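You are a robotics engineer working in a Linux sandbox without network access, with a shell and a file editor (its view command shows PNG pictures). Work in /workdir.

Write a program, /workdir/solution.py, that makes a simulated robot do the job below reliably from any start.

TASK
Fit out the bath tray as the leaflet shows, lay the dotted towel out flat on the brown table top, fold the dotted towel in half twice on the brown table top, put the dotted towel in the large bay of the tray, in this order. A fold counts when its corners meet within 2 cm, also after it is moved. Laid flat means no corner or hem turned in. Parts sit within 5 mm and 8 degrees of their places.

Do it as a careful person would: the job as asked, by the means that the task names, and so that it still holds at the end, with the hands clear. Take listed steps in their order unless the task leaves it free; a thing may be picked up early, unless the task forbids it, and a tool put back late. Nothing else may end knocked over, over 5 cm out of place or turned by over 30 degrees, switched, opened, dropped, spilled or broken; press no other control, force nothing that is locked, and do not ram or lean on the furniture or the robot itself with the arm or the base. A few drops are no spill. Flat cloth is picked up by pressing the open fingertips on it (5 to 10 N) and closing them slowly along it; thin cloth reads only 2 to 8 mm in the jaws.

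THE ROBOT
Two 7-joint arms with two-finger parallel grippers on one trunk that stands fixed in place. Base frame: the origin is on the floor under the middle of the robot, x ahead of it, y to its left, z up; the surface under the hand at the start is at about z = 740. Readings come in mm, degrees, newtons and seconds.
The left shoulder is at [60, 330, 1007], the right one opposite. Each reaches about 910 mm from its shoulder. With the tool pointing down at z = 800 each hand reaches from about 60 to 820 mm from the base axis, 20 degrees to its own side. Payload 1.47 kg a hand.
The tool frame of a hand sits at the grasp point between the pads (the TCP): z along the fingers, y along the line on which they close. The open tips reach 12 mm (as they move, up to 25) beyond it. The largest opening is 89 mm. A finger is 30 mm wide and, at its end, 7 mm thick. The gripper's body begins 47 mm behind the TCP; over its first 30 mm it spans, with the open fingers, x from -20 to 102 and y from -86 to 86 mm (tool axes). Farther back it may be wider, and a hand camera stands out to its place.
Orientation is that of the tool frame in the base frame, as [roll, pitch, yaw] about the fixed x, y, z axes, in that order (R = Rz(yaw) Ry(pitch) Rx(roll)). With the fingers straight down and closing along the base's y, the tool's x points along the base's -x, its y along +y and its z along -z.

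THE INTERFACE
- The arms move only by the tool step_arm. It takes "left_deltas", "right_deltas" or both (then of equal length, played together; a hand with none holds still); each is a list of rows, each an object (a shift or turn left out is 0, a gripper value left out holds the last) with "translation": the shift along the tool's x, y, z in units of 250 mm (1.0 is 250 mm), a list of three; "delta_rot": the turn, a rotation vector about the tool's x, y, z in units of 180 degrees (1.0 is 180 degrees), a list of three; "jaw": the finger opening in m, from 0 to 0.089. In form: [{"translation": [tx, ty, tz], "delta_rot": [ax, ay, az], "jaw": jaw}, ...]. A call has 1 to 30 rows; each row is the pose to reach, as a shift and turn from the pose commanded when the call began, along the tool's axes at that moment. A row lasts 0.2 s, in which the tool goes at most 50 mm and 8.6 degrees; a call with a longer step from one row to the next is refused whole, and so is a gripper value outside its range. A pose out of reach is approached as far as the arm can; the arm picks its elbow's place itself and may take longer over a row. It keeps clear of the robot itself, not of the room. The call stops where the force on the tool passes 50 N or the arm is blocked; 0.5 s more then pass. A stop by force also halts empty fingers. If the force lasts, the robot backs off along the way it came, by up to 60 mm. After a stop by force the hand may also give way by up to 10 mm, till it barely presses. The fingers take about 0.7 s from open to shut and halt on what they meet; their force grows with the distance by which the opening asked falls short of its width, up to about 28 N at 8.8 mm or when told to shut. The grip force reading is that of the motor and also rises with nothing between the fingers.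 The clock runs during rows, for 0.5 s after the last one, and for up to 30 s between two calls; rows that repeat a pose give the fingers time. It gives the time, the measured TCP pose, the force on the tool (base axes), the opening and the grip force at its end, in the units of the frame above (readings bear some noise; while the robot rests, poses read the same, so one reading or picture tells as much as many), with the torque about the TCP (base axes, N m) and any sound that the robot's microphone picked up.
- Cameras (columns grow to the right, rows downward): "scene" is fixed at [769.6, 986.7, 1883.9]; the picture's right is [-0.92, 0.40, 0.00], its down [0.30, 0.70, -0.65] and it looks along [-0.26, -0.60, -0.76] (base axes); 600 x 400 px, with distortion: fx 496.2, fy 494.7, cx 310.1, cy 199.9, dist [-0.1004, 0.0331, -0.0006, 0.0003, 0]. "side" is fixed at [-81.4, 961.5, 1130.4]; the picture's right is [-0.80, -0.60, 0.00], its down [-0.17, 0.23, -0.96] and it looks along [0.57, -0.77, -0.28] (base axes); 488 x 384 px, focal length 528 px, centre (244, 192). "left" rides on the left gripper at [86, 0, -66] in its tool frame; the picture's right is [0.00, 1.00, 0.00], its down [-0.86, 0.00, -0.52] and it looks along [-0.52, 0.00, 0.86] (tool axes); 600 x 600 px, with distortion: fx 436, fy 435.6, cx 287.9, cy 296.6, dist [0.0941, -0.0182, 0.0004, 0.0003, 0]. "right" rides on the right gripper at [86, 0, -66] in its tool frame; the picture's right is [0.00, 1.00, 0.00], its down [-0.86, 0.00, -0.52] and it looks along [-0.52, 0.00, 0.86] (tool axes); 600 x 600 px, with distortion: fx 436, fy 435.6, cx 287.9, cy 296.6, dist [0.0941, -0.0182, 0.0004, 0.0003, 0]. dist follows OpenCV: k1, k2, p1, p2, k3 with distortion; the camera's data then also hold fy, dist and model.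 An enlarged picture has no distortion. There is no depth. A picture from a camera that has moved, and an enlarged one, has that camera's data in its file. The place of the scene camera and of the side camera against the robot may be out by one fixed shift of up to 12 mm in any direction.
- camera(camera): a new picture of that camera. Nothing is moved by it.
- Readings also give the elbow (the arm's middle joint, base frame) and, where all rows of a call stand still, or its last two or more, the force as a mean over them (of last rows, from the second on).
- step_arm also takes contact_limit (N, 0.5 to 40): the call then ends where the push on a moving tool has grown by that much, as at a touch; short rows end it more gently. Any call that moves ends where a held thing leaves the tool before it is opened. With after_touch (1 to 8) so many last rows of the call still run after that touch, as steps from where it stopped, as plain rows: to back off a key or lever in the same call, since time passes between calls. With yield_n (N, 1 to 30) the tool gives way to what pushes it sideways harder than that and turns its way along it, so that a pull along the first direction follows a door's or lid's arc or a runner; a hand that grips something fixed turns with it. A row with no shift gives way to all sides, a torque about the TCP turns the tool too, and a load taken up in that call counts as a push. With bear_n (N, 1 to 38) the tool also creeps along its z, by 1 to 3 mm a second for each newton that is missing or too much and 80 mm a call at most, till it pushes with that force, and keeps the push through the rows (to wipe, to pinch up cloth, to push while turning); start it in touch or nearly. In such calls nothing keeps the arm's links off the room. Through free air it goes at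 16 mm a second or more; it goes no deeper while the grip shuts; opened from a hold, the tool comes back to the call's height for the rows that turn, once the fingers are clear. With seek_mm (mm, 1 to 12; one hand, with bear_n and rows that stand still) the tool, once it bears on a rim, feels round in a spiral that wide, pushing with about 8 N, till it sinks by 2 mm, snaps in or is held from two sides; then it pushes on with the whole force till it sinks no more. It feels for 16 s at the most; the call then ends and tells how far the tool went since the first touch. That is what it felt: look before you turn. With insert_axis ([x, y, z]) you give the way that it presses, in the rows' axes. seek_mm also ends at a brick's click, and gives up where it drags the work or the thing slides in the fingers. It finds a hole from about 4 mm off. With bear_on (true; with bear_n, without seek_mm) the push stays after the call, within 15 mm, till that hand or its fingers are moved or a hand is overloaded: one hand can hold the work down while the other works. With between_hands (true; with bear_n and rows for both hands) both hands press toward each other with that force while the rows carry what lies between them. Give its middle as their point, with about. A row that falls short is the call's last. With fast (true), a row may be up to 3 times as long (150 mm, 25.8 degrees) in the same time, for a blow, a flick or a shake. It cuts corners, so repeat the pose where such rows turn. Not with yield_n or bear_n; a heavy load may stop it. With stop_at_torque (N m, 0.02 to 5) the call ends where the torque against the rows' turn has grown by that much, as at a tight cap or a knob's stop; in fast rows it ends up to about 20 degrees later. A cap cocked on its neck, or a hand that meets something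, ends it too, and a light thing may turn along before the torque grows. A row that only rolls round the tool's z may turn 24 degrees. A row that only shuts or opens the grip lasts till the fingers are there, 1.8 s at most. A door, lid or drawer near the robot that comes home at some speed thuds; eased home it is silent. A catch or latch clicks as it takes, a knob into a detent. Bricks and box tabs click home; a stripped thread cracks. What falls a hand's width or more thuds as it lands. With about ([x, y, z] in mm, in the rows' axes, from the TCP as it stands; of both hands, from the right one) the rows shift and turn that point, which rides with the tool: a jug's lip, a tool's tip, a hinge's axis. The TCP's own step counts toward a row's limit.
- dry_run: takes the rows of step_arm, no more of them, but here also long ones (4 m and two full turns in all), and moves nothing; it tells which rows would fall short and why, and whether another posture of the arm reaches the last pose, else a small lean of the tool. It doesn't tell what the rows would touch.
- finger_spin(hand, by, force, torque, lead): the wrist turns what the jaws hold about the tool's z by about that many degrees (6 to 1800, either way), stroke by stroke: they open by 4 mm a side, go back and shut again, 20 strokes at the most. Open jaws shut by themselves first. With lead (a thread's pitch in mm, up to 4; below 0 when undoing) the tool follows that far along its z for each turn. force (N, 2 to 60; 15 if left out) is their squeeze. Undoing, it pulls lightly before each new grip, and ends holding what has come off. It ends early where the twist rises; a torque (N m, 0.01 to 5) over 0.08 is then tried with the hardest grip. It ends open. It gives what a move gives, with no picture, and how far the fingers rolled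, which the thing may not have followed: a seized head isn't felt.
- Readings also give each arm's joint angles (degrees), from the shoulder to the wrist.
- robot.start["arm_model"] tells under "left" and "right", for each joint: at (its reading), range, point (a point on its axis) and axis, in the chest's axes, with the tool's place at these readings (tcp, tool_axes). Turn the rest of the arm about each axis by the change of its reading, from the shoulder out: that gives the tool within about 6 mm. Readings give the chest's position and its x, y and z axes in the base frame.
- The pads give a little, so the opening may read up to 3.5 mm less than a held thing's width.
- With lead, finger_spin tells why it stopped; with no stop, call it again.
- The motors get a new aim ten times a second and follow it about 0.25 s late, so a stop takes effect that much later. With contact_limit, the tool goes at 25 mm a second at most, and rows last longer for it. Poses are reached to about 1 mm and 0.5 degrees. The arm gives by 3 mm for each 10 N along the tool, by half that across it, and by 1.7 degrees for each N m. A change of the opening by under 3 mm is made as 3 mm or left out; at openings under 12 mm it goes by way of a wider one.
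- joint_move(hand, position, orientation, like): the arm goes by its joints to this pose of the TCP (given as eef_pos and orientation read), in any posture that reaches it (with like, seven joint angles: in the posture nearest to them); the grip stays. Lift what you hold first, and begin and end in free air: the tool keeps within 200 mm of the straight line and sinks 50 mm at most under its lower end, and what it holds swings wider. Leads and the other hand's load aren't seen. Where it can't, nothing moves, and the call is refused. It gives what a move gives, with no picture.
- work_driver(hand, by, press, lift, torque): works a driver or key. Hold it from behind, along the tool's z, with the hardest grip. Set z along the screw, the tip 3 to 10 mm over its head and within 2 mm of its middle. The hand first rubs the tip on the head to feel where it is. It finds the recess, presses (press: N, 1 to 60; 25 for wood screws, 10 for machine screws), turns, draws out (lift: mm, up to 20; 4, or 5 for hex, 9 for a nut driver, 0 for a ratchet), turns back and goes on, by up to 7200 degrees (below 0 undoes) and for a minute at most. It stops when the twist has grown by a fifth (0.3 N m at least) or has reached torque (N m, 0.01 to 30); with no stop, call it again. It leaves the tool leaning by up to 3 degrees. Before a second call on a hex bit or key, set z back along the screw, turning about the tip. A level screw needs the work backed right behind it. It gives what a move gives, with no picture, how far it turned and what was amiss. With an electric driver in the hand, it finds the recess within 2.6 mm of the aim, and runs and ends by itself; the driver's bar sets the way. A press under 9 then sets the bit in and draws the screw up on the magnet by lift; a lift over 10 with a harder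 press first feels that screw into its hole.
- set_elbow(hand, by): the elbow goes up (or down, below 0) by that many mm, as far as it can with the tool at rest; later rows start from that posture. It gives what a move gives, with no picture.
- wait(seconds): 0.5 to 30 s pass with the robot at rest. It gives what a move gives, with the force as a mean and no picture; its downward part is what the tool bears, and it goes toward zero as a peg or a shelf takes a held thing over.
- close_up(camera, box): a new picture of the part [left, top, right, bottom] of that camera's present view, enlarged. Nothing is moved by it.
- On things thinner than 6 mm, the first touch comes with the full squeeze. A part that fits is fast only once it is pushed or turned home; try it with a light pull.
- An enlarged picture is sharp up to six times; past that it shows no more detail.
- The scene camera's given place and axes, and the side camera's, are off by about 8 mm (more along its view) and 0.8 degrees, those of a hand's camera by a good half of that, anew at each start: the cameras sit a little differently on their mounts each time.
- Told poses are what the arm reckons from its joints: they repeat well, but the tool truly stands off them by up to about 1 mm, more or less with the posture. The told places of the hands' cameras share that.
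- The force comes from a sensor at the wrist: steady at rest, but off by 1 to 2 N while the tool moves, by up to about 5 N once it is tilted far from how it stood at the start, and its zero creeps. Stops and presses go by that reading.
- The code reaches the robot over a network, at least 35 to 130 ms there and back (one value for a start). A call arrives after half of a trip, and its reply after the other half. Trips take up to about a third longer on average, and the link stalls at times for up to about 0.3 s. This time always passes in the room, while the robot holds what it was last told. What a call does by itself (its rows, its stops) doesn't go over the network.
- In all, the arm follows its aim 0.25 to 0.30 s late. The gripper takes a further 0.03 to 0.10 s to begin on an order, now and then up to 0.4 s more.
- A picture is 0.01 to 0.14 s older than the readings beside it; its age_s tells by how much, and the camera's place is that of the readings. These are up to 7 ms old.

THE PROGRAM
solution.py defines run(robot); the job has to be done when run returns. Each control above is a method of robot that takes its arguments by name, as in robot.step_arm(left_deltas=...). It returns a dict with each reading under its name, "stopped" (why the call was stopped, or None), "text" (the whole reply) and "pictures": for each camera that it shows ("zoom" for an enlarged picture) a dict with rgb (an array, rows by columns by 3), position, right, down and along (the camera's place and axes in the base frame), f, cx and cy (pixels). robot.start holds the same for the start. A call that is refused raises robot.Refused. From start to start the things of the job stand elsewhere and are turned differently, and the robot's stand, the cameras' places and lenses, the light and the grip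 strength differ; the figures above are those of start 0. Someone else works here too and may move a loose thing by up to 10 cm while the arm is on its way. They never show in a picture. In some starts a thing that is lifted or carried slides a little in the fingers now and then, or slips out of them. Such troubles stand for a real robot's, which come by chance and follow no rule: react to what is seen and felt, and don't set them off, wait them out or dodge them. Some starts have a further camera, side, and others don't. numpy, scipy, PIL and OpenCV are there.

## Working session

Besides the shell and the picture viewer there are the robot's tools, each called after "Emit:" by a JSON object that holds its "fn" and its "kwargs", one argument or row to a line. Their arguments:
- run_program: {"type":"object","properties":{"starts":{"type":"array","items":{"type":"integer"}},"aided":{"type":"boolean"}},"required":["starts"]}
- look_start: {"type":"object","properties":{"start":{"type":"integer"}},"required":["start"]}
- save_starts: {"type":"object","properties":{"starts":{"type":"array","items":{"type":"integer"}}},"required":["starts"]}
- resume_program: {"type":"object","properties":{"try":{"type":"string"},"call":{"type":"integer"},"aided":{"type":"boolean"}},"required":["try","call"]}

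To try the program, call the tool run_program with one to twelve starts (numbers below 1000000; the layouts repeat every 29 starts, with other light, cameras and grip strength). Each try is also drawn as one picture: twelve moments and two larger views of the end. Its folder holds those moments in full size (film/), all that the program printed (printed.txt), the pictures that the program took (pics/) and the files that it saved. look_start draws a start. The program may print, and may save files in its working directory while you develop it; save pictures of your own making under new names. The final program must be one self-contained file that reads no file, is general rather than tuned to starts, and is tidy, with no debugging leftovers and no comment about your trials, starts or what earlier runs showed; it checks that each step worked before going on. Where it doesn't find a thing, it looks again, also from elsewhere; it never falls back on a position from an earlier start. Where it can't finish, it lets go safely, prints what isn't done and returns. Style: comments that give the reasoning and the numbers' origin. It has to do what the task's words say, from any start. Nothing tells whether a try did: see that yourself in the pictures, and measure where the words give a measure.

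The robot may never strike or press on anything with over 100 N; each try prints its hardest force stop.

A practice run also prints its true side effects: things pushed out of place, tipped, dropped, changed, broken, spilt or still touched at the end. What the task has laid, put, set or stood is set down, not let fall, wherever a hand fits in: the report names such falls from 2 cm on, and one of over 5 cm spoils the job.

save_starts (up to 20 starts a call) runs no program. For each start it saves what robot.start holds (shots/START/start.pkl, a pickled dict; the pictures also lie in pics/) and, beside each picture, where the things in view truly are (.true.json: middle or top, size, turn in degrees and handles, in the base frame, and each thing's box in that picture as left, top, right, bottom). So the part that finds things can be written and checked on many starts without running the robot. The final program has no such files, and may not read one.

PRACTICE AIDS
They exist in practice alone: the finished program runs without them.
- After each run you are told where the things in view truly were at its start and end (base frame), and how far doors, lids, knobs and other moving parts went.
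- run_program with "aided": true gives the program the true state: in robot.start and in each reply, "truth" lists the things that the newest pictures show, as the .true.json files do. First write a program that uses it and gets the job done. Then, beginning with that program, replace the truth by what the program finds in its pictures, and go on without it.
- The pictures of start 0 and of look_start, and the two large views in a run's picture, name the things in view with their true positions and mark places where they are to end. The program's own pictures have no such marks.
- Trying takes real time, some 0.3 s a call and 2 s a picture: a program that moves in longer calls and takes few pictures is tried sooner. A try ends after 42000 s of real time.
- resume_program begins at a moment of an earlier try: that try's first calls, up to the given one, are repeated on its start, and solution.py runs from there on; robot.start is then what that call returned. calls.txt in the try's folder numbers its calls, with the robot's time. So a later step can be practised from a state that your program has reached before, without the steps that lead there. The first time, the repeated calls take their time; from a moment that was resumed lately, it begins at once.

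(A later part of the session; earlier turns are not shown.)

```bash
cd /workdir && cat src/a_rig.py src/e_cell.py
```

```text
"""Fit out the bath tray, lay the dotted towel flat, fold it twice and stow it in the tray.

Everything is found with the two hand cameras: the fixed cameras stand anywhere in the room
and are often hidden by the arms. Lengths are in mm, angles in degrees, forces in N, and
places are in the base frame unless a comment says otherwise.
"""
import contextlib
import itertools

import cv2
import numpy as np
from scipy.optimize import least_squares
from scipy.spatial import cKDTree
from scipy.spatial.transform import Rotation

TABLE = 740.0                       # height of the table top, from the robot's description
SIDE = {'left': 1, 'right': -1}     # sign of y on each arm's own side
OTHER = {'left': 'right', 'right': 'left'}
UP = np.array([0.0, 0.0, 1.0])
OPEN = 89.0                         # the largest finger opening


class Trouble(Exception):
    """A step did not work; the caller looks again and tries anew."""


# ---------------------------------------------------------------------------------------------
# Geometry
# ---------------------------------------------------------------------------------------------

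def norm(vector):
    return np.linalg.norm(vector, axis=-1)


def unit(vector):
    vector = np.asarray(vector, float)
    return vector / (norm(vector)[..., None] + 1e-12)


def angle_of(vector):
    return np.degrees(np.arctan2(vector[1], vector[0]))


def toward(angle):
    """The level unit vector(s) at this angle from the base's x."""
    return np.stack([np.cos(np.radians(angle)), np.sin(np.radians(angle))], -1)


def wrap(angle, period=360):
    return (angle + period / 2) % period - period / 2


def turn(vector):
    """Rotation matrix for a rotation vector in degrees."""
    return cv2.Rodrigues(np.radians(np.asarray(vector, float)))[0]


def at_height(xy, z):
    """Level point(s), or the x and y of 3-D ones, put at height z."""
    xy = np.asarray(xy, float)[..., :2]
    return np.concatenate([xy, np.broadcast_to(z, xy.shape[:-1])[..., None]], -1)


def grid(*axes):
    return np.stack(np.meshgrid(*axes, indexing='ij'), -1).reshape(-1, len(axes)).astype(float)


# ---------------------------------------------------------------------------------------------
# The arms
#
# A pose is [x, y, z, heading, lean x, lean y]. The heading is the direction of the tool's -x
# (the way the hand camera looks) with the fingers down; the lean then tips the fingers toward
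# the base's x and y. Headings are not wrapped: they follow the last joint through its range.
# ---------------------------------------------------------------------------------------------

def tool_axes(pose):
    return turn([pose[5], -pose[4], 0]) @ turn(UP * pose[3]) @ np.diag([-1.0, 1.0, -1.0])


def pose_from(place, axes, near):
    """The pose with these tool axes whose heading is within half a turn of `near`."""
    lean = unit(axes[:2, 2]) * np.degrees(np.arccos(np.clip(-axes[2, 2], -1, 1)))
    heading = angle_of(-turn([-lean[1], lean[0], 0]) @ axes[:, 0])
    return np.array([*place, near + wrap(heading - near), *lean])


def shifted(pose, shift):
    return np.array([*(np.asarray(pose[:3]) + shift), *pose[3:]])


def lifted_to(pose, z):
    return np.array([pose[0], pose[1], z, *pose[3:]])


def tip_length(opening):
    """How far the tips reach past the TCP: they swing on 55 mm links, from 12 (open) to 25."""
    return np.sqrt(55 ** 2 - (opening / 2 - 9) ** 2) - 30


def shoulder(hand):
    return np.array([60.0, SIDE[hand] * 330.0, 1007.0])


def wrist_roll(hand, pose):
    """About the last joint's angle; it is 0 with the camera on the side away from the shoulder."""
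    return SIDE[hand] * (pose[3] - angle_of(pose[:3] - shoulder(hand))) - 180


def in_range(hand, pose):
    """The same pose, with the heading that lies within the last joint's one turn."""
    pose = np.array(pose, float)
    roll = wrist_roll(hand, pose)
    pose[3] += SIDE[hand] * (wrap(roll) - roll)
    return pose


def spare_reach(hand, pose):
    """How much farther the arm could stretch.

    From arm_model: the wrist's centre lies 247 behind the TCP and 76 to the shoulder's side of
    the tool's axis, and upper arm and forearm are 649 long together.
    """
    along = tool_axes(pose)[:, 2]
    back = shoulder(hand) - (pose[:3] - 247 * along)
    return 649 - norm(back - 76 * unit(back - along * (back @ along)))


def reachable(hand, pose):
    """Neither stretched out nor folded up, and 10 degrees short of the last joint's stops."""
    return 5 < spare_reach(hand, pose) < 505 and abs(wrist_roll(hand, pose)) < 165


class Arms:
    """Moves the hands through poses and keeps the latest readings."""

    def __init__(self, robot):
        self.robot = robot
        self.readings = robot.start

    def call(self, control, **arguments):
        try:
            reply = getattr(self.robot, control)(**arguments)
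        except self.robot.Refused as refusal:
            raise Trouble(f'{control} was refused: {refusal}') from refusal
        if 'left_eef_pos' in reply:
            self.readings = reply
        return reply

    def place(self, hand):
        return np.array(self.readings[hand + '_eef_pos'])

    def axes(self, hand):
        angles = self.readings[hand + '_orientation']
        return Rotation.from_euler('xyz', angles, degrees=True).as_matrix()

    def opening(self, hand):
        return self.readings[hand + '_gripper_width']

    def force(self, hand):
        return np.array(self.readings[hand + '_contact_force'])

    def pose(self, hand):
        roll = self.readings[hand + '_joint angles'][6]
        near = angle_of(self.place(hand) - shoulder(hand)) + SIDE[hand] * (180 + roll)
        return pose_from(self.place(hand), self.axes(hand), near)

    def row(self, hand, pose, opening):
        axes = self.axes(hand)
        spin = Rotation.from_matrix(axes.T @ tool_axes(pose)).as_rotvec() / np.pi
        row = {'translation': ((pose[:3] - self.place(hand)) @ axes / 250).tolist(),
               'delta_rot': spin.tolist()}
        if opening is not None:
            row['jaw'] = float(opening) / 1000
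        return row

    def play(self, paths, openings, **options):
        """Run one pose a row, 30 rows a call; gives the reason if the robot stopped early."""
        for first in range(0, len(openings), 30):
            part = slice(first, first + 30)
            rows = {hand + '_deltas': [self.row(hand, *aim)
                                       for aim in zip(path[part], openings[part])]
                    for hand, path in paths.items()}
            stopped = self.call('step_arm', **rows, **options)['stopped']
            if stopped:
                return stopped
        return None

    def glide(self, ways, step=45.0, opening=None, **options):
        """Move each hand in straight lines through its poses, the hands keeping in step.

        A row may go 50 mm and 8.6 degrees; the rest is room for the gap between the measured
        and the commanded pose.
        """
        ways = {hand: np.vstack([self.pose(hand), way]) for hand, way in ways.items()}
        legs = np.diff(list(ways.values()), axis=1)
        counts = np.maximum(norm(legs[..., :3]) / step,
                            (abs(legs[..., 3]) + norm(legs[..., 4:])) / 7.7).max(0)
        marks = np.concatenate([[0], np.cumsum(np.floor(counts) + 1)])
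        ticks = np.arange(1, marks[-1] + 1)
        paths = {hand: np.stack([np.interp(ticks, marks, column) for column in way.T], 1)
                 for hand, way in ways.items()}
        return self.play(paths, [opening] * len(ticks), **options)

    def move(self, ways, **options):
        """Glide, and insist on arriving."""
        stopped = self.glide(ways, **options)
        if stopped:
            raise Trouble(f'the move was stopped: {stopped}')
        for hand, way in ways.items():
            if norm(np.atleast_2d(way)[-1, :3] - self.place(hand)) > 12:
                raise Trouble(f'the {hand} hand fell short')

    def grip(self, opening, *hands):
        self.call('step_arm', **{hand + '_deltas': [{'jaw': opening / 1000}] for hand in hands})


# ---------------------------------------------------------------------------------------------
# What stands where, and how to move and look among it
# ---------------------------------------------------------------------------------------------

PARTS = (SOAP, DISH, GREEN, ORANGE, PLAIN, STAND)   # easiest first: each one found is masked out
UPRIGHT = [np.eye(3)]
CHEST = grid([135], range(-330, 331, 30), range(950, 1071, 30))  # its front, between the shoulders

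# Camera places and forward leans from which the hands see the table, well above the leaflet.
LOOKOUTS = {'left': [((520, 330, 1220), 20), ((740, 420, 1200), 26), ((700, 160, 1200), 26)],
            'right': [((520, -330, 1220), 20), ((720, -200, 1200), 32)]}
MORE_LOOKOUTS = {'left': [((430, 520, 1150), 20), ((430, 120, 1150), 20), ((760, 300, 1120), 42)],
                 'right': [((500, -60, 1150), 20), ((620, -480, 1150), 26)]}


def is_sure(thing, strictness=1.0):
    """True matches score about 0.6 by their edges and as much again by their tint."""
    return thing is not None and thing.score > strictness * (0.72 if thing.shape.tint else 0.4)


def best_of(things):
    return max(filter(None, things), key=lambda thing: thing.score, default=None)


def camera_pose(hand, eye, heading, lean):
    """The pose that puts the hand's camera at `eye`."""
    pose = np.array([*eye, heading, *lean], float)
    return in_range(hand, shifted(pose, -tool_axes(pose) @ LENS))


def hand_blocks(opening):
    """Blocks round the fingertips, fingers, knuckles, body, camera and wrist (tool axes)."""
    tip, half = tip_length(opening), opening / 2
    return np.array([[(-15, -half - 12, tip - 40), (15, half + 12, tip)],
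                     [(-18, -half - 24, tip - 55), (18, half + 24, tip - 40)],
                     [(-18, -half - 42, -110), (18, half + 42, tip - 55)],
                     [(-25, -55, -110), (40, 55, -47)],
                     [(40, -27, -110), (108, 27, -47)],
                     [(-48, -48, -300), (60, 48, -110)]])


def hand_parts(pose, opening):
    """Points all over each of those blocks."""
    return [pose[:3] + grid(*np.linspace(low, high, 6).T) @ tool_axes(pose).T
            for low, high in hand_blocks(opening)]


def clearance(pose, opening, points):
    """The least gap between the hand and these points, or between its body and the table."""
    axes, blocks = tool_axes(pose), hand_blocks(opening)
    local = (points - pose[:3]) @ axes
    outside = np.maximum(blocks[:, :1] - local, local - blocks[:, 1:])
    lowest = pose[2] + (blocks[1:] * axes[2]).min(1).sum(1).min()
    return min(norm(np.maximum(outside, 0)).min(initial=500), lowest - TABLE)


class Cell(Arms):
    """The robot with its picture of the table."""

    def __init__(self, robot):
        super().__init__(robot)
        self.cameras = {hand: Camera() for hand in SIDE}
        self.things = {}                    # by shape, as last seen
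        self.loads = {}                     # by hand: the part it holds, in the tool's axes
        self.leaflet = np.empty((0, 3))
        self.heap = np.empty((0, 3))        # points over the crumpled towel
        self.table_edge = None

    # Moving ------------------------------------------------------------------------------------

    def obstacles(self, *but):
        skins = [thing.skin for shape, thing in self.things.items() if shape not in but]
        return np.vstack([CHEST, self.leaflet, *skins])

    def hand_parts(self, hand):
        return hand_parts(self.pose(hand), self.opening(hand))

    def load_at(self, hand, pose):
        load, axes = self.loads[hand], tool_axes(pose)
        return Thing(load.shape, pose[:3] + axes @ load.centre, axes @ load.axes)

    def routes(self, hand, start, goal):
        """Ways from one pose to another: straight, then ever higher and farther round."""
        yield [goal]
        detours = ((0, 0), (-100, 0), (-50, 120), (-200, 0), (-50, 250), (80, 120))
        for (ahead, aside), rise in itertools.product(detours, (0, 45, 90, 150)):
            height = max(start[2], goal[2]) + rise
            first, last = lifted_to(start, height), lifted_to(goal, height)
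            middle = (first[:3] + last[:3]) / 2 + [ahead, SIDE[hand] * aside, 0]
            detour = [np.array([*middle, *end[3:]]) for end in (first, last)] if ahead else []
            yield [first, *detour, last, goal]
            if detour:
                yield [*detour, goal]
                yield [shifted((start + goal) / 2, [ahead, SIDE[hand] * aside, rise]), goal]

    def travel(self, hand, goal, opening=None):
        """Go through free air, by the first route that keeps the hand and its load clear."""
        points = np.vstack([self.obstacles(), self.heap, *self.hand_parts(OTHER[hand])])
        tree = cKDTree(points)
        widest = max(self.opening(hand), opening or 0)

        def gap(pose):
            if not 2 < spare_reach(hand, pose) < 518 or abs(wrist_roll(hand, pose)) > 175:
                return -50.0
            load = tree.query(self.load_at(hand, pose).skin)[0].min() if hand in self.loads else 99
            return min(clearance(pose, widest, points), load, 20)

        start = self.pose(hand)
        enough = min(max(gap(start), 3), gap(goal)) - 2
        best = (0, None)
        for route in self.routes(hand, start, goal):
            poses = [pose for a, b in zip([start, *route], route)
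                     for pose in np.linspace(a, b, int(abs(b - a).max() / 20) + 2)[1:]]
            best = max(best, (min(map(gap, poses)), route), key=lambda pair: pair[0])
            if best[0] >= enough:
                break
        if best[1] is None:
            raise Trouble(f'there is no clear way for the {hand} hand')
        self.move({hand: best[1]}, opening=opening)

    def park(self, hand):
        """Wait out on the arm's own side, out of the other hand's way and sight."""
        bearing = SIDE[hand] * 35
        roll = np.clip(wrist_roll(hand, self.pose(hand)), -120, 120)
        place = at_height(shoulder(hand)[:2] + 370 * toward(bearing), 1020)
        if norm(place - self.place(hand)) > 20:
            self.travel(hand, np.array([*place, bearing + SIDE[hand] * (180 + roll), 0, 0]), OPEN)

    # Looking -----------------------------------------------------------------------------------

    def look(self, hand):
        camera = self.cameras[hand]
        picture = self.call('camera', camera=hand)['pictures'][hand]
        view = View(picture, camera, self.place(hand), self.axes(hand), self.opening(hand))
        if camera.table_tones is None:
            # The upper half of the first view is mostly table, and what lies on it is paler.
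            pixels = tones(blur(view.rgb[:300], 2)).reshape(-1, 3)
            camera.table_tones = np.median(pixels[pixels[:, 2] < np.quantile(pixels[:, 2], 0.7)], 0)
        return view

    def look_from(self, hand, eye, lean):
        self.travel(hand, camera_pose(hand, eye, 180, (lean, 0)), OPEN)
        return self.look(hand)

    def scan(self, hand, lookouts):
        self.park(OTHER[hand])
        return [self.look_from(hand, *lookout) for lookout in lookouts[hand]]

    def look_at(self, hand, point, distance, heading, slant=31):
        """View a point from about this heading, `slant` degrees off the vertical."""
        points = np.vstack([self.obstacles(), self.heap, *self.hand_parts(OTHER[hand])])
        changes = grid(np.arange(-180, 180, 15), (0, -15, 15, -30), (0, 60, 120))
        for spin, tip, farther in sorted(changes, key=lambda change: abs(change) @ [1, 2, 0.5]):
            ahead = toward(heading + spin)
            way = toward(slant + tip)
            eye = point - (distance + farther) * np.array([*ahead * way[1], -way[0]])
            pose = camera_pose(hand, eye, heading + spin, ahead * (slant + tip - 31))
            if reachable(hand, pose) and clearance(pose, OPEN, points) > 20:
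                self.travel(hand, pose, OPEN)
                return self.look(hand)
        raise Trouble(f'the {hand} hand cannot get a view of {np.round(point)}')

    def covers(self, shape):
        """What may hide part of this shape from a camera above."""
        top = self.things[shape].skin[:, 2].max() if shape in self.things else TABLE
        others = [thing.skin for thing in self.things.values() if thing.shape is not shape]
        loads = [self.load_at(hand, self.pose(hand)).skin for hand in self.loads]
        return [skin for skin in others if skin[:, 2].max() > top + 3] + loads

    def recheck(self, view, shape):
        """Update a thing from this view, as it may have been moved; tells if it was found."""
        known, covers = self.things[shape], self.covers(shape)
        least = 0.3 if shape is TRAY else 0.6
        thing = confirm(view, known, 15, covers, least=least)
        if not is_sure(thing, 1.3):
            guess = known
            swing = min(shape.period / 2, 45) if abs(guess.axes[2, 2]) > 0.99 else 45
            for radius in (130, 40):
                guess = search(view, guess, radius, swing, 2.5 if shape is TRAY else 1.3, covers)
            thing = best_of([thing, confirm(view, guess, 8, covers)])
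        if not is_sure(thing, 0.75 if norm(thing.centre - known.centre) < 8 else 1):
            return False
        for part in list(self.things.values()):
            if shape is TRAY and part.sunk:
                self.things[part.shape] = part.riding(known, thing)
        self.things[shape] = thing
        return True

    def view_tray(self, heading=165):
        """A fresh picture of the narrow bays from end to end, which also updates the tray."""
        for distance in (290, 420):
            view = self.look_at('right', self.things[TRAY].world([10, 75, 35]), distance, heading)
            if self.recheck(view, TRAY):
                return view
        raise Trouble('the tray is no longer where it was')

    def spot(self, views, shape, rests):
        """Search the table in these views for a part; tells if it was found."""
        self.things.pop(shape, None)
        low, high = np.array([self.table_edge, -700]), np.array([self.table_edge + 690, 740])
        covers = self.covers(shape) + [self.leaflet] * bool(len(self.leaflet))
        found = best_of(seek(view, shape, rests, low, high, covers) for view in views)
        if is_sure(found):
            self.things[shape] = found
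        return shape in self.things

    def calibrate(self, hand, views, shapes):
        """Find how the camera truly sits on the hand: things stay put while the hand turns."""
        sightings = []
        for view in views:
            for shape in shapes:
                covers = self.covers(shape)
                if Sighting(view, self.things[shape], 1).share_in_sight > 0.3:
                    thing = confirm(view, self.things[shape], 30, covers, least=0.45)
                    if is_sure(thing):
                        sightings.append(Sighting(view, thing, 2.5, covers))
            for _ in range(2 * bool(sightings)):
                things = [self.things[shape] for shape in shapes]
                self.things.update(zip(shapes, adjust(sightings, things, camera=view.camera)))
                sightings = [Sighting(each.view, self.things[each.thing.shape], 1.2,
                                      self.covers(each.thing.shape)) for each in sightings]

    def circle_over(self, hand, point, distance):
        """Views of one point from headings that lie far apart."""
        bearing = angle_of(point - shoulder(hand))
        return [self.look_at(hand, point, distance, bearing + SIDE[hand] * (180 + roll))
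                for roll in (-140, -70, 10)]

    def straighten(self):
        """Go up to the first lookouts by the joints: elbows up, and the last joints mid-range."""
        self.glide({hand: lifted_to(self.pose(hand), 1100) for hand in SIDE}, opening=OPEN)
        for hand in sorted(SIDE, key=lambda hand: SIDE[hand] * self.place(hand)[1]):
            eye, lean = LOOKOUTS[hand][0]
            pose = camera_pose(hand, eye, 180, (lean, 0))
            angles = Rotation.from_matrix(tool_axes(pose)).as_euler('xyz', degrees=True)
            self.call('joint_move', hand=hand, position=pose[:3].tolist(),
                      orientation=angles.tolist(), like=[0, -20, 0, 90, 0, 70, 0])

    def survey(self):
        """Find the tray, the table's edge, the leaflet and the parts, and calibrate the cameras."""
        self.straighten()
        views = {hand: [self.look_from(hand, *lookout) for lookout in LOOKOUTS[hand]]
                 for hand in ('right', 'left')}
        self.find_tray(views['right'])
        tray = self.things[TRAY]
        every = views['left'] + views['right']
        nearest = tray.skin[:, 0].min()
        self.table_edge = find_table_edge(every, nearest - 20) or nearest
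        self.find_leaflet(every)
        for shape in PARTS:
            self.spot(views['left'], shape, UPRIGHT)
        self.note_heap(every)

        parts = [shape for shape in PARTS if shape in self.things]
        if parts:
            handy = min((self.things[shape].centre for shape in parts),
                        key=lambda centre: norm(centre[:2] - (480, 330)))
            self.calibrate('left', views['left'] + self.circle_over('left', handy, 290), parts)
        self.park('left')
        self.calibrate('right', self.circle_over('right', tray.world([0, 80, 21]), 215), [TRAY])
        self.find_leaflet(every)
        self.note_heap(every)

    def find_tray(self, views):
        more = (self.look_from('right', *lookout) for lookout in MORE_LOOKOUTS['right'])
        for view in itertools.chain(views, more):
            tray = search(view, Thing.on_table(TRAY, view.eye, UPRIGHT[0]), 240, 180, 3)
            self.things[TRAY] = confirm(view, tray, 12)
            if is_sure(self.things[TRAY]):
                return self.calibrate('right', [view], [TRAY])
        raise Trouble('the tray was not found')

    def find_leaflet(self, views):
        low, high = np.array([self.table_edge, -600]), np.array([self.table_edge + 690, 600])
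        more = ([self.look_from(hand, *lookout) for lookout in MORE_LOOKOUTS[hand]]
                for hand in SIDE)
        for extra in itertools.chain([[]], more):
            views += extra
            leaflet = find_leaflet(views, low, high, [self.things[TRAY].skin])
            if leaflet is not None:
                self.leaflet = leaflet
                return
        raise Trouble('the leaflet was not found')

    def note_heap(self, views):
        """Mark where the crumpled towel lies: it rises to some 70 mm in its middle."""
        votes = 0
        for view in views:
            plan = Plan(view, (self.table_edge, -600), (1000, 600), TABLE + 15, 1.5, [self.leaflet])
            votes = votes + plan.seen * (dotted_ground(plan) - 0.45)
        count, labels, stats, _ = cv2.connectedComponentsWithStats((votes > 0).astype(np.uint8))
        if count > 1:
            towel = labels == 1 + stats[1:, cv2.CC_STAT_AREA].argmax()
            towel = cv2.morphologyEx(towel.astype(np.uint8), cv2.MORPH_CLOSE, disc(14))
            depth = cv2.distanceTransform(cv2.dilate(towel, disc(3)), cv2.DIST_L2, 3)[::7, ::7]
            heights = TABLE + np.minimum(10 + 1.5 * plan.step * depth, 70)
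            self.heap = at_height(plan.xy[::7, ::7], heights)[depth > 0]
```

```bash
cd /workdir && cat src/f_parts.py src/d_scene.py src/z_run.py
```

```text
# ---------------------------------------------------------------------------------------------
# Fitting out the tray
# ---------------------------------------------------------------------------------------------

# The leaflet's steps in its order: the part, what it goes into, where its middle then is in
# that thing's axes, and how deep it goes in.
LEAFLET_STEPS = ((STAND, TRAY, (47.1, 108, 10), 36),
                 (GREEN, STAND, (-HOLE_PITCH, 0, 20), 50),
                 (PLAIN, STAND, (0, 0, 20), 50),
                 (ORANGE, STAND, (HOLE_PITCH, 0, 20), 50),
                 (DISH, TRAY, (-78.4, 108, 10), 36),
                 (SOAP, DISH, (0, 0, 30), 8))

# How far below a part's top the fingertips go. It leaves some 22 mm of pad for a part that
# slides; the price is that the part sinks the last 2 to 10 mm into its seat by itself.
GRIP_DEPTH = {STAND: 23, DISH: 23, SOAP: 21, GREEN: 48, PLAIN: 48, ORANGE: 48}
HELD = (1, 1, 4, 0.3, 1.5, 0.5)         # how far a part may be from where the jaws took it


def carried(hand, grasp, part, goal):
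    """The pose at which a part, taken with this grasp, stands at the goal."""
    spin = goal.axes @ part.axes.T
    place = goal.centre + spin @ (grasp[:3] - part.centre)
    return in_range(hand, pose_from(place, spin @ tool_axes(grasp), 0))


def backed_off(pose, distance):
    return shifted(pose, -distance * tool_axes(pose)[:, 2])


def hover_over(grasp):
    """Above the grasp, with the open fingertips higher than any part."""
    pose = backed_off(grasp, 45)
    return lifted_to(pose, max(pose[2], TABLE + 135))


class Fitter:
    """Puts the six parts into the tray.

    Only the right hand reaches the tray and mostly only the left one the parts, so the left
    hand sets each part down where the right one can take it.
    """

    def __init__(self, cell):
        self.cell = cell

    # Planning ----------------------------------------------------------------------------------

    def awkwardness(self, hand, pose, shape, points):
        """A cost for having the open hand round a part at this pose; infinite if it cannot be."""
        if not (reachable(hand, pose) and reachable(hand, shifted(hover_over(pose), 70 * UP))):
            return np.inf
        opening = shape.size[1] + 14
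        gap = min(clearance(pose, opening, points), clearance(hover_over(pose), OPEN, points),
                  clearance(pose, opening, self.cell.leaflet) - 10)
        on_cloth = clearance(pose, opening, self.cell.heap) < 3
        return np.inf if gap < 2 else (3 * max(14 - gap, 0) + 25 * on_cloth
                                       + 0.08 * abs(wrist_roll(hand, pose)))

    def grasps(self, hand, part, may_lean):
        """Costs and poses for taking an upright part across its width, cheapest first."""
        shape = part.shape
        points = self.cell.obstacles(shape)
        headings = part.yaw + np.arange(0, 360, shape.period or 15)
        pitches = (0, 12, -12, 24, -24, 36, -36) if may_lean else [0]
        rolls = (0, 8, -8, 16, -16, 24, -24) if may_lean and shape.period else [0]
        offsets = (0, 24, -24) if shape is STAND else [0]
        found = []
        for heading, pitch, roll, offset in grid(headings, pitches, rolls, offsets):
            axes = turn(UP * heading) @ turn([roll, 0, 0]) @ tool_axes([0, 0, 0, 0, pitch, 0])
            pad = part.world([offset, 0, shape.size[2] / 2 - GRIP_DEPTH[shape] + 6])
            if shape in (STAND, DISH) and may_lean:
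                pad[2] -= 8         # room to spare on the table, for the higher of two tilted pads
            place = pad - axes[:, 2] * (tip_length(shape.size[1]) - 6)
            pose = in_range(hand, pose_from(place, axes, 0))
            cost = self.awkwardness(hand, pose, shape, points)
            if cost < np.inf:
                found.append((cost + abs(pitch) + 2 * abs(roll) + abs(offset) / 2, pose))
        return sorted(found, key=lambda pair: pair[0])[:12]

    def cheapest(self, hand, grasps, part, goals, points):
        """The best pair of a grasp and one of these goals, or None."""
        best = (np.inf, None)
        for (cost, grasp), goal in itertools.product(grasps, goals):
            if cost < best[0]:
                put = carried(hand, grasp, part, goal)
                cost += self.awkwardness(hand, put, part.shape, points)
                best = min(best, (cost, (grasp, goal)), key=lambda pair: pair[0])
        return best[1]

    def plan_fitting(self, part, seat, base):
        goals = [seat.moved(0, UP * spin) for spin in range(0, 360, part.shape.period or 15)]
        points = self.cell.obstacles(part.shape, base, TRAY)
        return self.cheapest('right', self.grasps('right', part, False)[:4], part, goals, points)

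    def free_places(self, shape, *hands):
        """Ways to stand a part on bare table within reach of these hands, roomiest first."""
        cell = self.cell
        points = np.vstack([cell.obstacles(shape), cell.heap])
        tree = cKDTree(points[:, :2])
        spots = grid(np.arange(max(cell.table_edge + 45, 300), 720, 15), np.arange(-240, 600, 15))
        for hand in hands:
            spots = spots[norm(spots - shoulder(hand)[:2]) < 670]
        room = np.minimum(tree.query(spots)[0], spots[:, 0] - cell.table_edge + 10)
        merit = np.minimum(room, 115) - 0.04 * norm(spots - cell.things[TRAY].centre[:2])
        for spot in spots[np.argsort(-merit)[:60]]:
            for yaw in sorted(range(-150, 181, 30), key=abs):
                place = Thing.on_table(shape, spot, turn(UP * yaw))
                outline = place.skin[:, :2]
                if tree.query(outline)[0].min() > 14 and outline[:, 0].min() > cell.table_edge + 15:
                    yield place

    def plan_hand_over(self, part, seat, base):
        points = self.cell.obstacles(part.shape)
        for hand in SIDE:
            grasps = self.grasps(hand, part, True)
            for place in self.free_places(part.shape, hand, 'right') if grasps else ():
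                plan = self.cheapest(hand, grasps, part, [place], points)
                if plan and self.plan_fitting(place, seat, base):
                    return hand, *plan
        raise Trouble(f'no hand can take the {part.shape.name} where it stands')

    # Handling ----------------------------------------------------------------------------------

    def pick(self, hand, part, grasp):
        """Look once more from just above, then take the part and lift it."""
        cell, shape = self.cell, part.shape
        cell.park(OTHER[hand])
        cell.travel(hand, hover_over(grasp), OPEN)
        if not cell.recheck(cell.look(hand), shape):
            del cell.things[shape]
            raise Trouble(f'the {shape.name} is no longer where it was')
        seen = cell.things[shape]
        if norm(seen.skin - part.skin).max() > 10:
            raise Trouble(f'the {shape.name} has moved')
        grasp, width = carried(hand, grasp, part, seen), shape.size[1]
        points = np.vstack([cell.obstacles(shape), cell.heap])
        opening = next((width + spare for spare in (30, 22) if
                        clearance(grasp, width + spare, points) > 4), width + 14)
        cell.grip(opening, hand)
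        cell.move({hand: backed_off(grasp, GRIP_DEPTH[shape] + 18)})
        if cell.glide({hand: grasp}, step=5, contact_limit=8):
            raise Trouble(f'the fingers met something on their way round the {shape.name}')
        if cell.recheck(cell.look(hand), shape) and norm(cell.things[shape].centre - seen.centre) > 4:
            raise Trouble(f'the {shape.name} has moved between the fingers')
        cell.things[shape] = seen
        cell.grip(0, hand)
        if not -5 < cell.opening(hand) - width < 9:
            raise Trouble(f'the jaws did not close on the {shape.name}')
        self.note_grip(hand, cell.things.pop(shape))
        cell.move({hand: shifted(cell.pose(hand), 25 * UP)})

    def note_grip(self, hand, part):
        """The jaws centre a part between them, and square a flat-sided one to themselves."""
        axes = self.cell.axes(hand)
        if part.shape.period:
            part = part.moved(0, UP * wrap(angle_of(axes[:, 1]) - part.yaw, 90))
        centre = (part.centre - self.cell.place(hand)) @ axes
        if abs(axes[2, 1]) < 0.05:
            centre[1] = 0
        self.cell.loads[hand] = Thing(part.shape, centre, axes.T @ part.axes)

    def lower(self, hand, put, step):
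        """Lower the load toward `put` till it bears; gives how far above `put` it stopped.

        A stop acts a good row late, and each millimetre too far presses with 3 N.
        """
        heights = np.arange(0, self.cell.place(hand)[2] - put[2] - step / 2, step)[::-1]
        path = [shifted(put, height * UP) for height in heights]
        self.cell.play({hand: path}, [None] * len(path), contact_limit=5)
        return self.cell.place(hand)[2] - put[2]

    def let_go(self, hand, part):
        """Open a little, rise along the fingers, and note where the part should now be."""
        cell = self.cell
        if cell.opening(hand) < 8:
            raise Trouble(f'the {part.shape.name} slipped out')
        cell.grip(min(cell.opening(hand) + 16, OPEN), hand)
        del cell.loads[hand]
        cell.things[part.shape] = part
        pose = cell.pose(hand)
        cell.move({hand: [backed_off(pose, 45), hover_over(pose)]}, step=25)

    def set_down(self, hand, place):
        cell = self.cell
        put = carried(hand, cell.pose(hand), cell.load_at(hand, cell.pose(hand)), place)
        cell.travel(hand, shifted(put, 25 * UP))
        self.lower(hand, shifted(put, -2 * UP), 2.5)
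        self.let_go(hand, place)

    def sight_seat(self, seat, base):
        """Measure the seat and the held part in one picture, so that the camera's error cancels.

        The picture is taken from over the large bay, as the part would hide its seat. Only the
        stand can be measured in the jaws: the other parts are glossy and mirror the tray.
        """
        cell = self.cell
        holder = cell.things[base]
        put = carried('right', cell.pose('right'), cell.load_at('right', cell.pose('right')), seat)
        cell.travel('right', shifted(put, cell.things[TRAY].axes @ [-10, -65, seat.sunk + 30]))
        view, part = cell.look('right'), cell.load_at('right', cell.pose('right'))
        if part.shape is STAND:
            slid = best_of(confirm(view, part.moved(-slide * UP), 2, freedom=HELD)
                           for slide in (0, 4, 8, 12, 16))
            part = slid if is_sure(slid, 1.5) else part
        seen = confirm(view, holder, 5, cell.covers(base), least=0.1)
        if not is_sure(seen):
            raise Trouble(f'the {base.name} is no longer where it was')
        return part, seat.riding(holder, seen)

    def insert(self, seat, base):
        """Put the right hand's part into its seat, which leaves under 1 mm of play a side."""
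        cell = self.cell
        part, seat = self.sight_seat(seat, base)
        put = carried('right', cell.pose('right'), part, seat)
        mouth = put[2] + seat.sunk
        tips_clear = cell.things[base].skin[:, 2].max() + tip_length(cell.opening('right')) + 1
        put = lifted_to(put, max(put[2] - 1, tips_clear))
        cell.move({'right': lifted_to(put, mouth + 18)})
        # A part that has slid in the jaws reaches the bottom early, by 12 mm at the most.
        deep_enough = min(12, mouth - put[2] - 2)
        if self.lower('right', put, 2.5) > deep_enough:
            cell.call('step_arm', right_deltas=[{}] * 3, bear_n=4, seek_mm=4)
            if self.lower('right', put, 2.5) > 12:
                raise Trouble(f'the {part.shape.name} does not go in')
        self.let_go('right', seat)

    # The steps ---------------------------------------------------------------------------------

    def seat(self, shape, base, place, depth):
        holder = self.cell.things[base]
        return Thing(shape, holder.world(place), holder.axes, depth)

    def is_seated(self, step):
        """Judge from slanting views, in which a part that sits high or askew seems shifted."""
        cell, shape = self.cell, step[0]
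        for heading in (165, 115):
            view = cell.view_tray(heading)
            seat = cell.things[shape] = self.seat(*step)
            part = confirm(view, seat, 10, cell.covers(shape), least=0.4)
            if is_sure(part, 0.7) and norm(part.centre - seat.centre) < 4.5:
                return True
        del cell.things[shape]
        return False

    def find(self, shape):
        for lookouts, hand in itertools.product((LOOKOUTS, MORE_LOOKOUTS), SIDE):
            if self.cell.spot(self.cell.scan(hand, lookouts), shape, UPRIGHT):
                return
        raise Trouble(f'the {shape.name} was not found')

    def advance(self, step):
        """Do the next thing for this step's part; tells if it is now in its seat."""
        shape, base = step[:2]
        if shape not in self.cell.things:
            self.find(shape)
        part, seat = self.cell.things[shape], self.seat(*step)
        plan = self.plan_fitting(part, seat, base)
        if plan:
            self.pick('right', part, plan[0])
            self.insert(plan[1], base)
            return self.is_seated(step)
        hand, grasp, spot = self.plan_hand_over(part, seat, base)
        self.pick(hand, part, grasp)
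        self.set_down(hand, spot)
        return False

    def recover(self):
        """Empty the hands and lift them clear."""
        cell = self.cell
        for hand in SIDE:
            if hand in cell.loads and cell.opening(hand) > 8:
                self.set_down(hand, next(self.free_places(cell.loads[hand].shape, hand)))
            cell.loads.pop(hand, None)
            if cell.place(hand)[2] < TABLE + 130:
                cell.grip(min(cell.opening(hand) + 14, OPEN), hand)
                cell.glide({hand: hover_over(cell.pose(hand))})

    def fit(self, step):
        troubled = False
        for _ in range(7):
            try:
                if troubled:
                    self.recover()
                    self.cell.view_tray()
                troubled = False
                if self.advance(step):
                    return True
            except Trouble as trouble:
                print(f'Trying again: {trouble}.')
                troubled = True
        self.recover()
        return False

    def fit_out(self):
        """Follow the leaflet's steps; gives the parts that could not be fitted."""
        left_out = []
        for step in LEAFLET_STEPS:
            if step[1] in left_out or not self.fit(step):
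                left_out.append(step[0])
        return left_out


def confirm(view, guess, radius, covers=(), freedom=RESTING, least=0.6):
    """Measure a thing that is about where it is thought to be."""
    thing = search(view, guess, radius, 4 if guess.shape.period else 0, covers=covers)
    return measure(view, thing, covers, freedom, least)


def seek(view, shape, rests, low, high, covers):
    """The best match for a part that lies between `low` and `high`, resting in one of the ways."""
    low, high = np.maximum(low, view.eye[:2] - 380), np.minimum(high, view.eye[:2] + 380)
    if (high - low).min() < 130:
        return None
    found = []
    for rest in rests:
        guess = Thing.on_table(shape, (low + high) / 2, rest)
        swing = shape.period / 2 if abs(rest[2, 2]) > 0.99 else 180
        if shape.tint is None:
            found.append(search(view, guess, (high - low) / 2, swing, 1.6, covers))
            continue
        plan = Plan(view, low, high, guess.centre[2], 2, covers)
        tinted = plan.likeness(shape.tint) * ~dotted_ground(plan)
        patches = blur(tinted, 4) - 0.8 * blur(tinted, 20)      # of a part's size, not a wall's
        for _ in range(4):
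            _, peak, _, spot = cv2.minMaxLoc(patches)
            if peak > 0.12:
                guess = Thing.on_table(shape, plan.xy[spot[::-1]], rest)
                found.append(search(view, guess, 45, swing, 1.3, covers))
                cv2.circle(patches, spot, 25, 0, -1)
    found = sorted(found, key=lambda thing: -thing.score)[:3]
    found = [confirm(view, thing, 6, covers, least=0.9) for thing in found]
    return max(found, key=lambda thing: thing.score, default=None)


def dots_of(plan):
    """Mask of the towel's navy dots: round, some 6.5 across, and set in white."""
    red = plan.tones[..., 0] + plan.tones[..., 2]
    ground = cv2.morphologyEx(red.astype(np.float32), cv2.MORPH_CLOSE, disc(5.5 / plan.step))
    dark = ((ground - red > 0.55) & (ground > -0.3) & plan.seen).astype(np.uint8)
    count, labels, stats, _ = cv2.connectedComponentsWithStats(dark, connectivity=4)
    cells = np.maximum(stats[:, cv2.CC_STAT_AREA], 1)
    blueness = np.bincount(labels.ravel(), (plan.tones[..., 1] - plan.tones[..., 0]).ravel(), count)
    good = (cells * plan.step ** 2 > 6) & (cells * plan.step ** 2 < 160) & (blueness / cells > 0.5)
    return good[labels] & (dark > 0)


def dotted_ground(plan):
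    """Where dots lie thick, as only on the towel: they cover a sixth of it."""
    return blur(dots_of(plan), 9 / plan.step) > 0.06


def find_leaflet(views, low, high, covers):
    """Points on the leaflet, a 420 wide board that leans back from a foot plate 193 deep.

    It is found by its lower edge: a step from dark to pale of just that length, with paper
    behind it and the redder table in front of it and beside it.
    """
    step, half = 3.0, 90
    field = 0
    for view in views:
        plan = Plan(view, low - half * step, high + half * step, TABLE + 2, step, covers)
        blue = plan.tones[..., 1] + plan.tones[..., 2]
        pale = np.clip((blue - blur(blue, 4)) / 0.2, -1, 1)
        paper = np.clip((-0.08 - blur(plan.tones[..., 0], 1)) / 0.04, -1, 1)
        seen = plan.seen & ~dotted_ground(plan) & ((plan.xy > low) & (plan.xy < high)).all(-1)
        field = field + np.dstack([pale, paper, seen]) * seen[..., None]
    field = (field[..., :2] / np.maximum(field[..., 2:], 1)).astype(np.float32)
    cells = np.stack(np.meshgrid(*[np.arange(-half, half + 1) * step] * 2), -1)
    best = (1.2, None, None)
    for yaw in np.arange(-36, 37, 1.5):
        back, aside = cells @ toward(yaw), abs(cells @ toward(yaw + 90))
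        edge = np.sign(back) * (abs(back) < 8) * (aside < 210)
        board = (back > 0) & (back < 12) & (aside < 210)
        around = (abs(back) < 12) & (aside < 260) & ~board
        stamp = np.dstack([edge / abs(edge).sum(), board / board.sum() - around / around.sum()])
        match = cv2.matchTemplate(field, stamp.astype(np.float32), cv2.TM_CCORR)
        _, score, _, spot = cv2.minMaxLoc(match)
        if score > best[0]:
            best = (score, plan.low + np.add(spot, half) * step, yaw)
    _, foot, yaw = best
    if foot is None:
        return None
    share, across = grid(np.linspace(0, 1, 22), np.linspace(-212, 212, 30)).T
    board = np.stack([share * 155, across, share * 265], 1)
    plate = np.stack([share * 193, across, 0 * share], 1)
    return np.vstack([board, plate]) @ turn(UP * yaw).T + at_height(foot, TABLE)


def find_table_edge(views, farthest):
    """x of the table's near edge: the last long, straight edge across, short of `farthest`."""
    votes, seen = 0, 0
    for view in views:
        plan = Plan(view, (120, -480), (farthest, 480), TABLE, 2)
        votes = votes + cv2.dilate(plan.edge_field()[..., 0], disc(1)).sum(0)
        seen = seen + plan.seen.sum(0)
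    votes = votes / np.maximum(seen, 100)
    if votes.max() < 0.2:
        return None
    return plan.xy[0, np.flatnonzero(votes > 0.65 * votes.max())[-1], 0]


def run(robot):
    cell = Cell(robot)
    try:
        cell.survey()
        for shape in Fitter(cell).fit_out():
            print(f'Not done: the {shape.name} is not in its place.')
        Folder(cell).run()
    except Trouble as trouble:
        print(f'Not done: {trouble}.')
```

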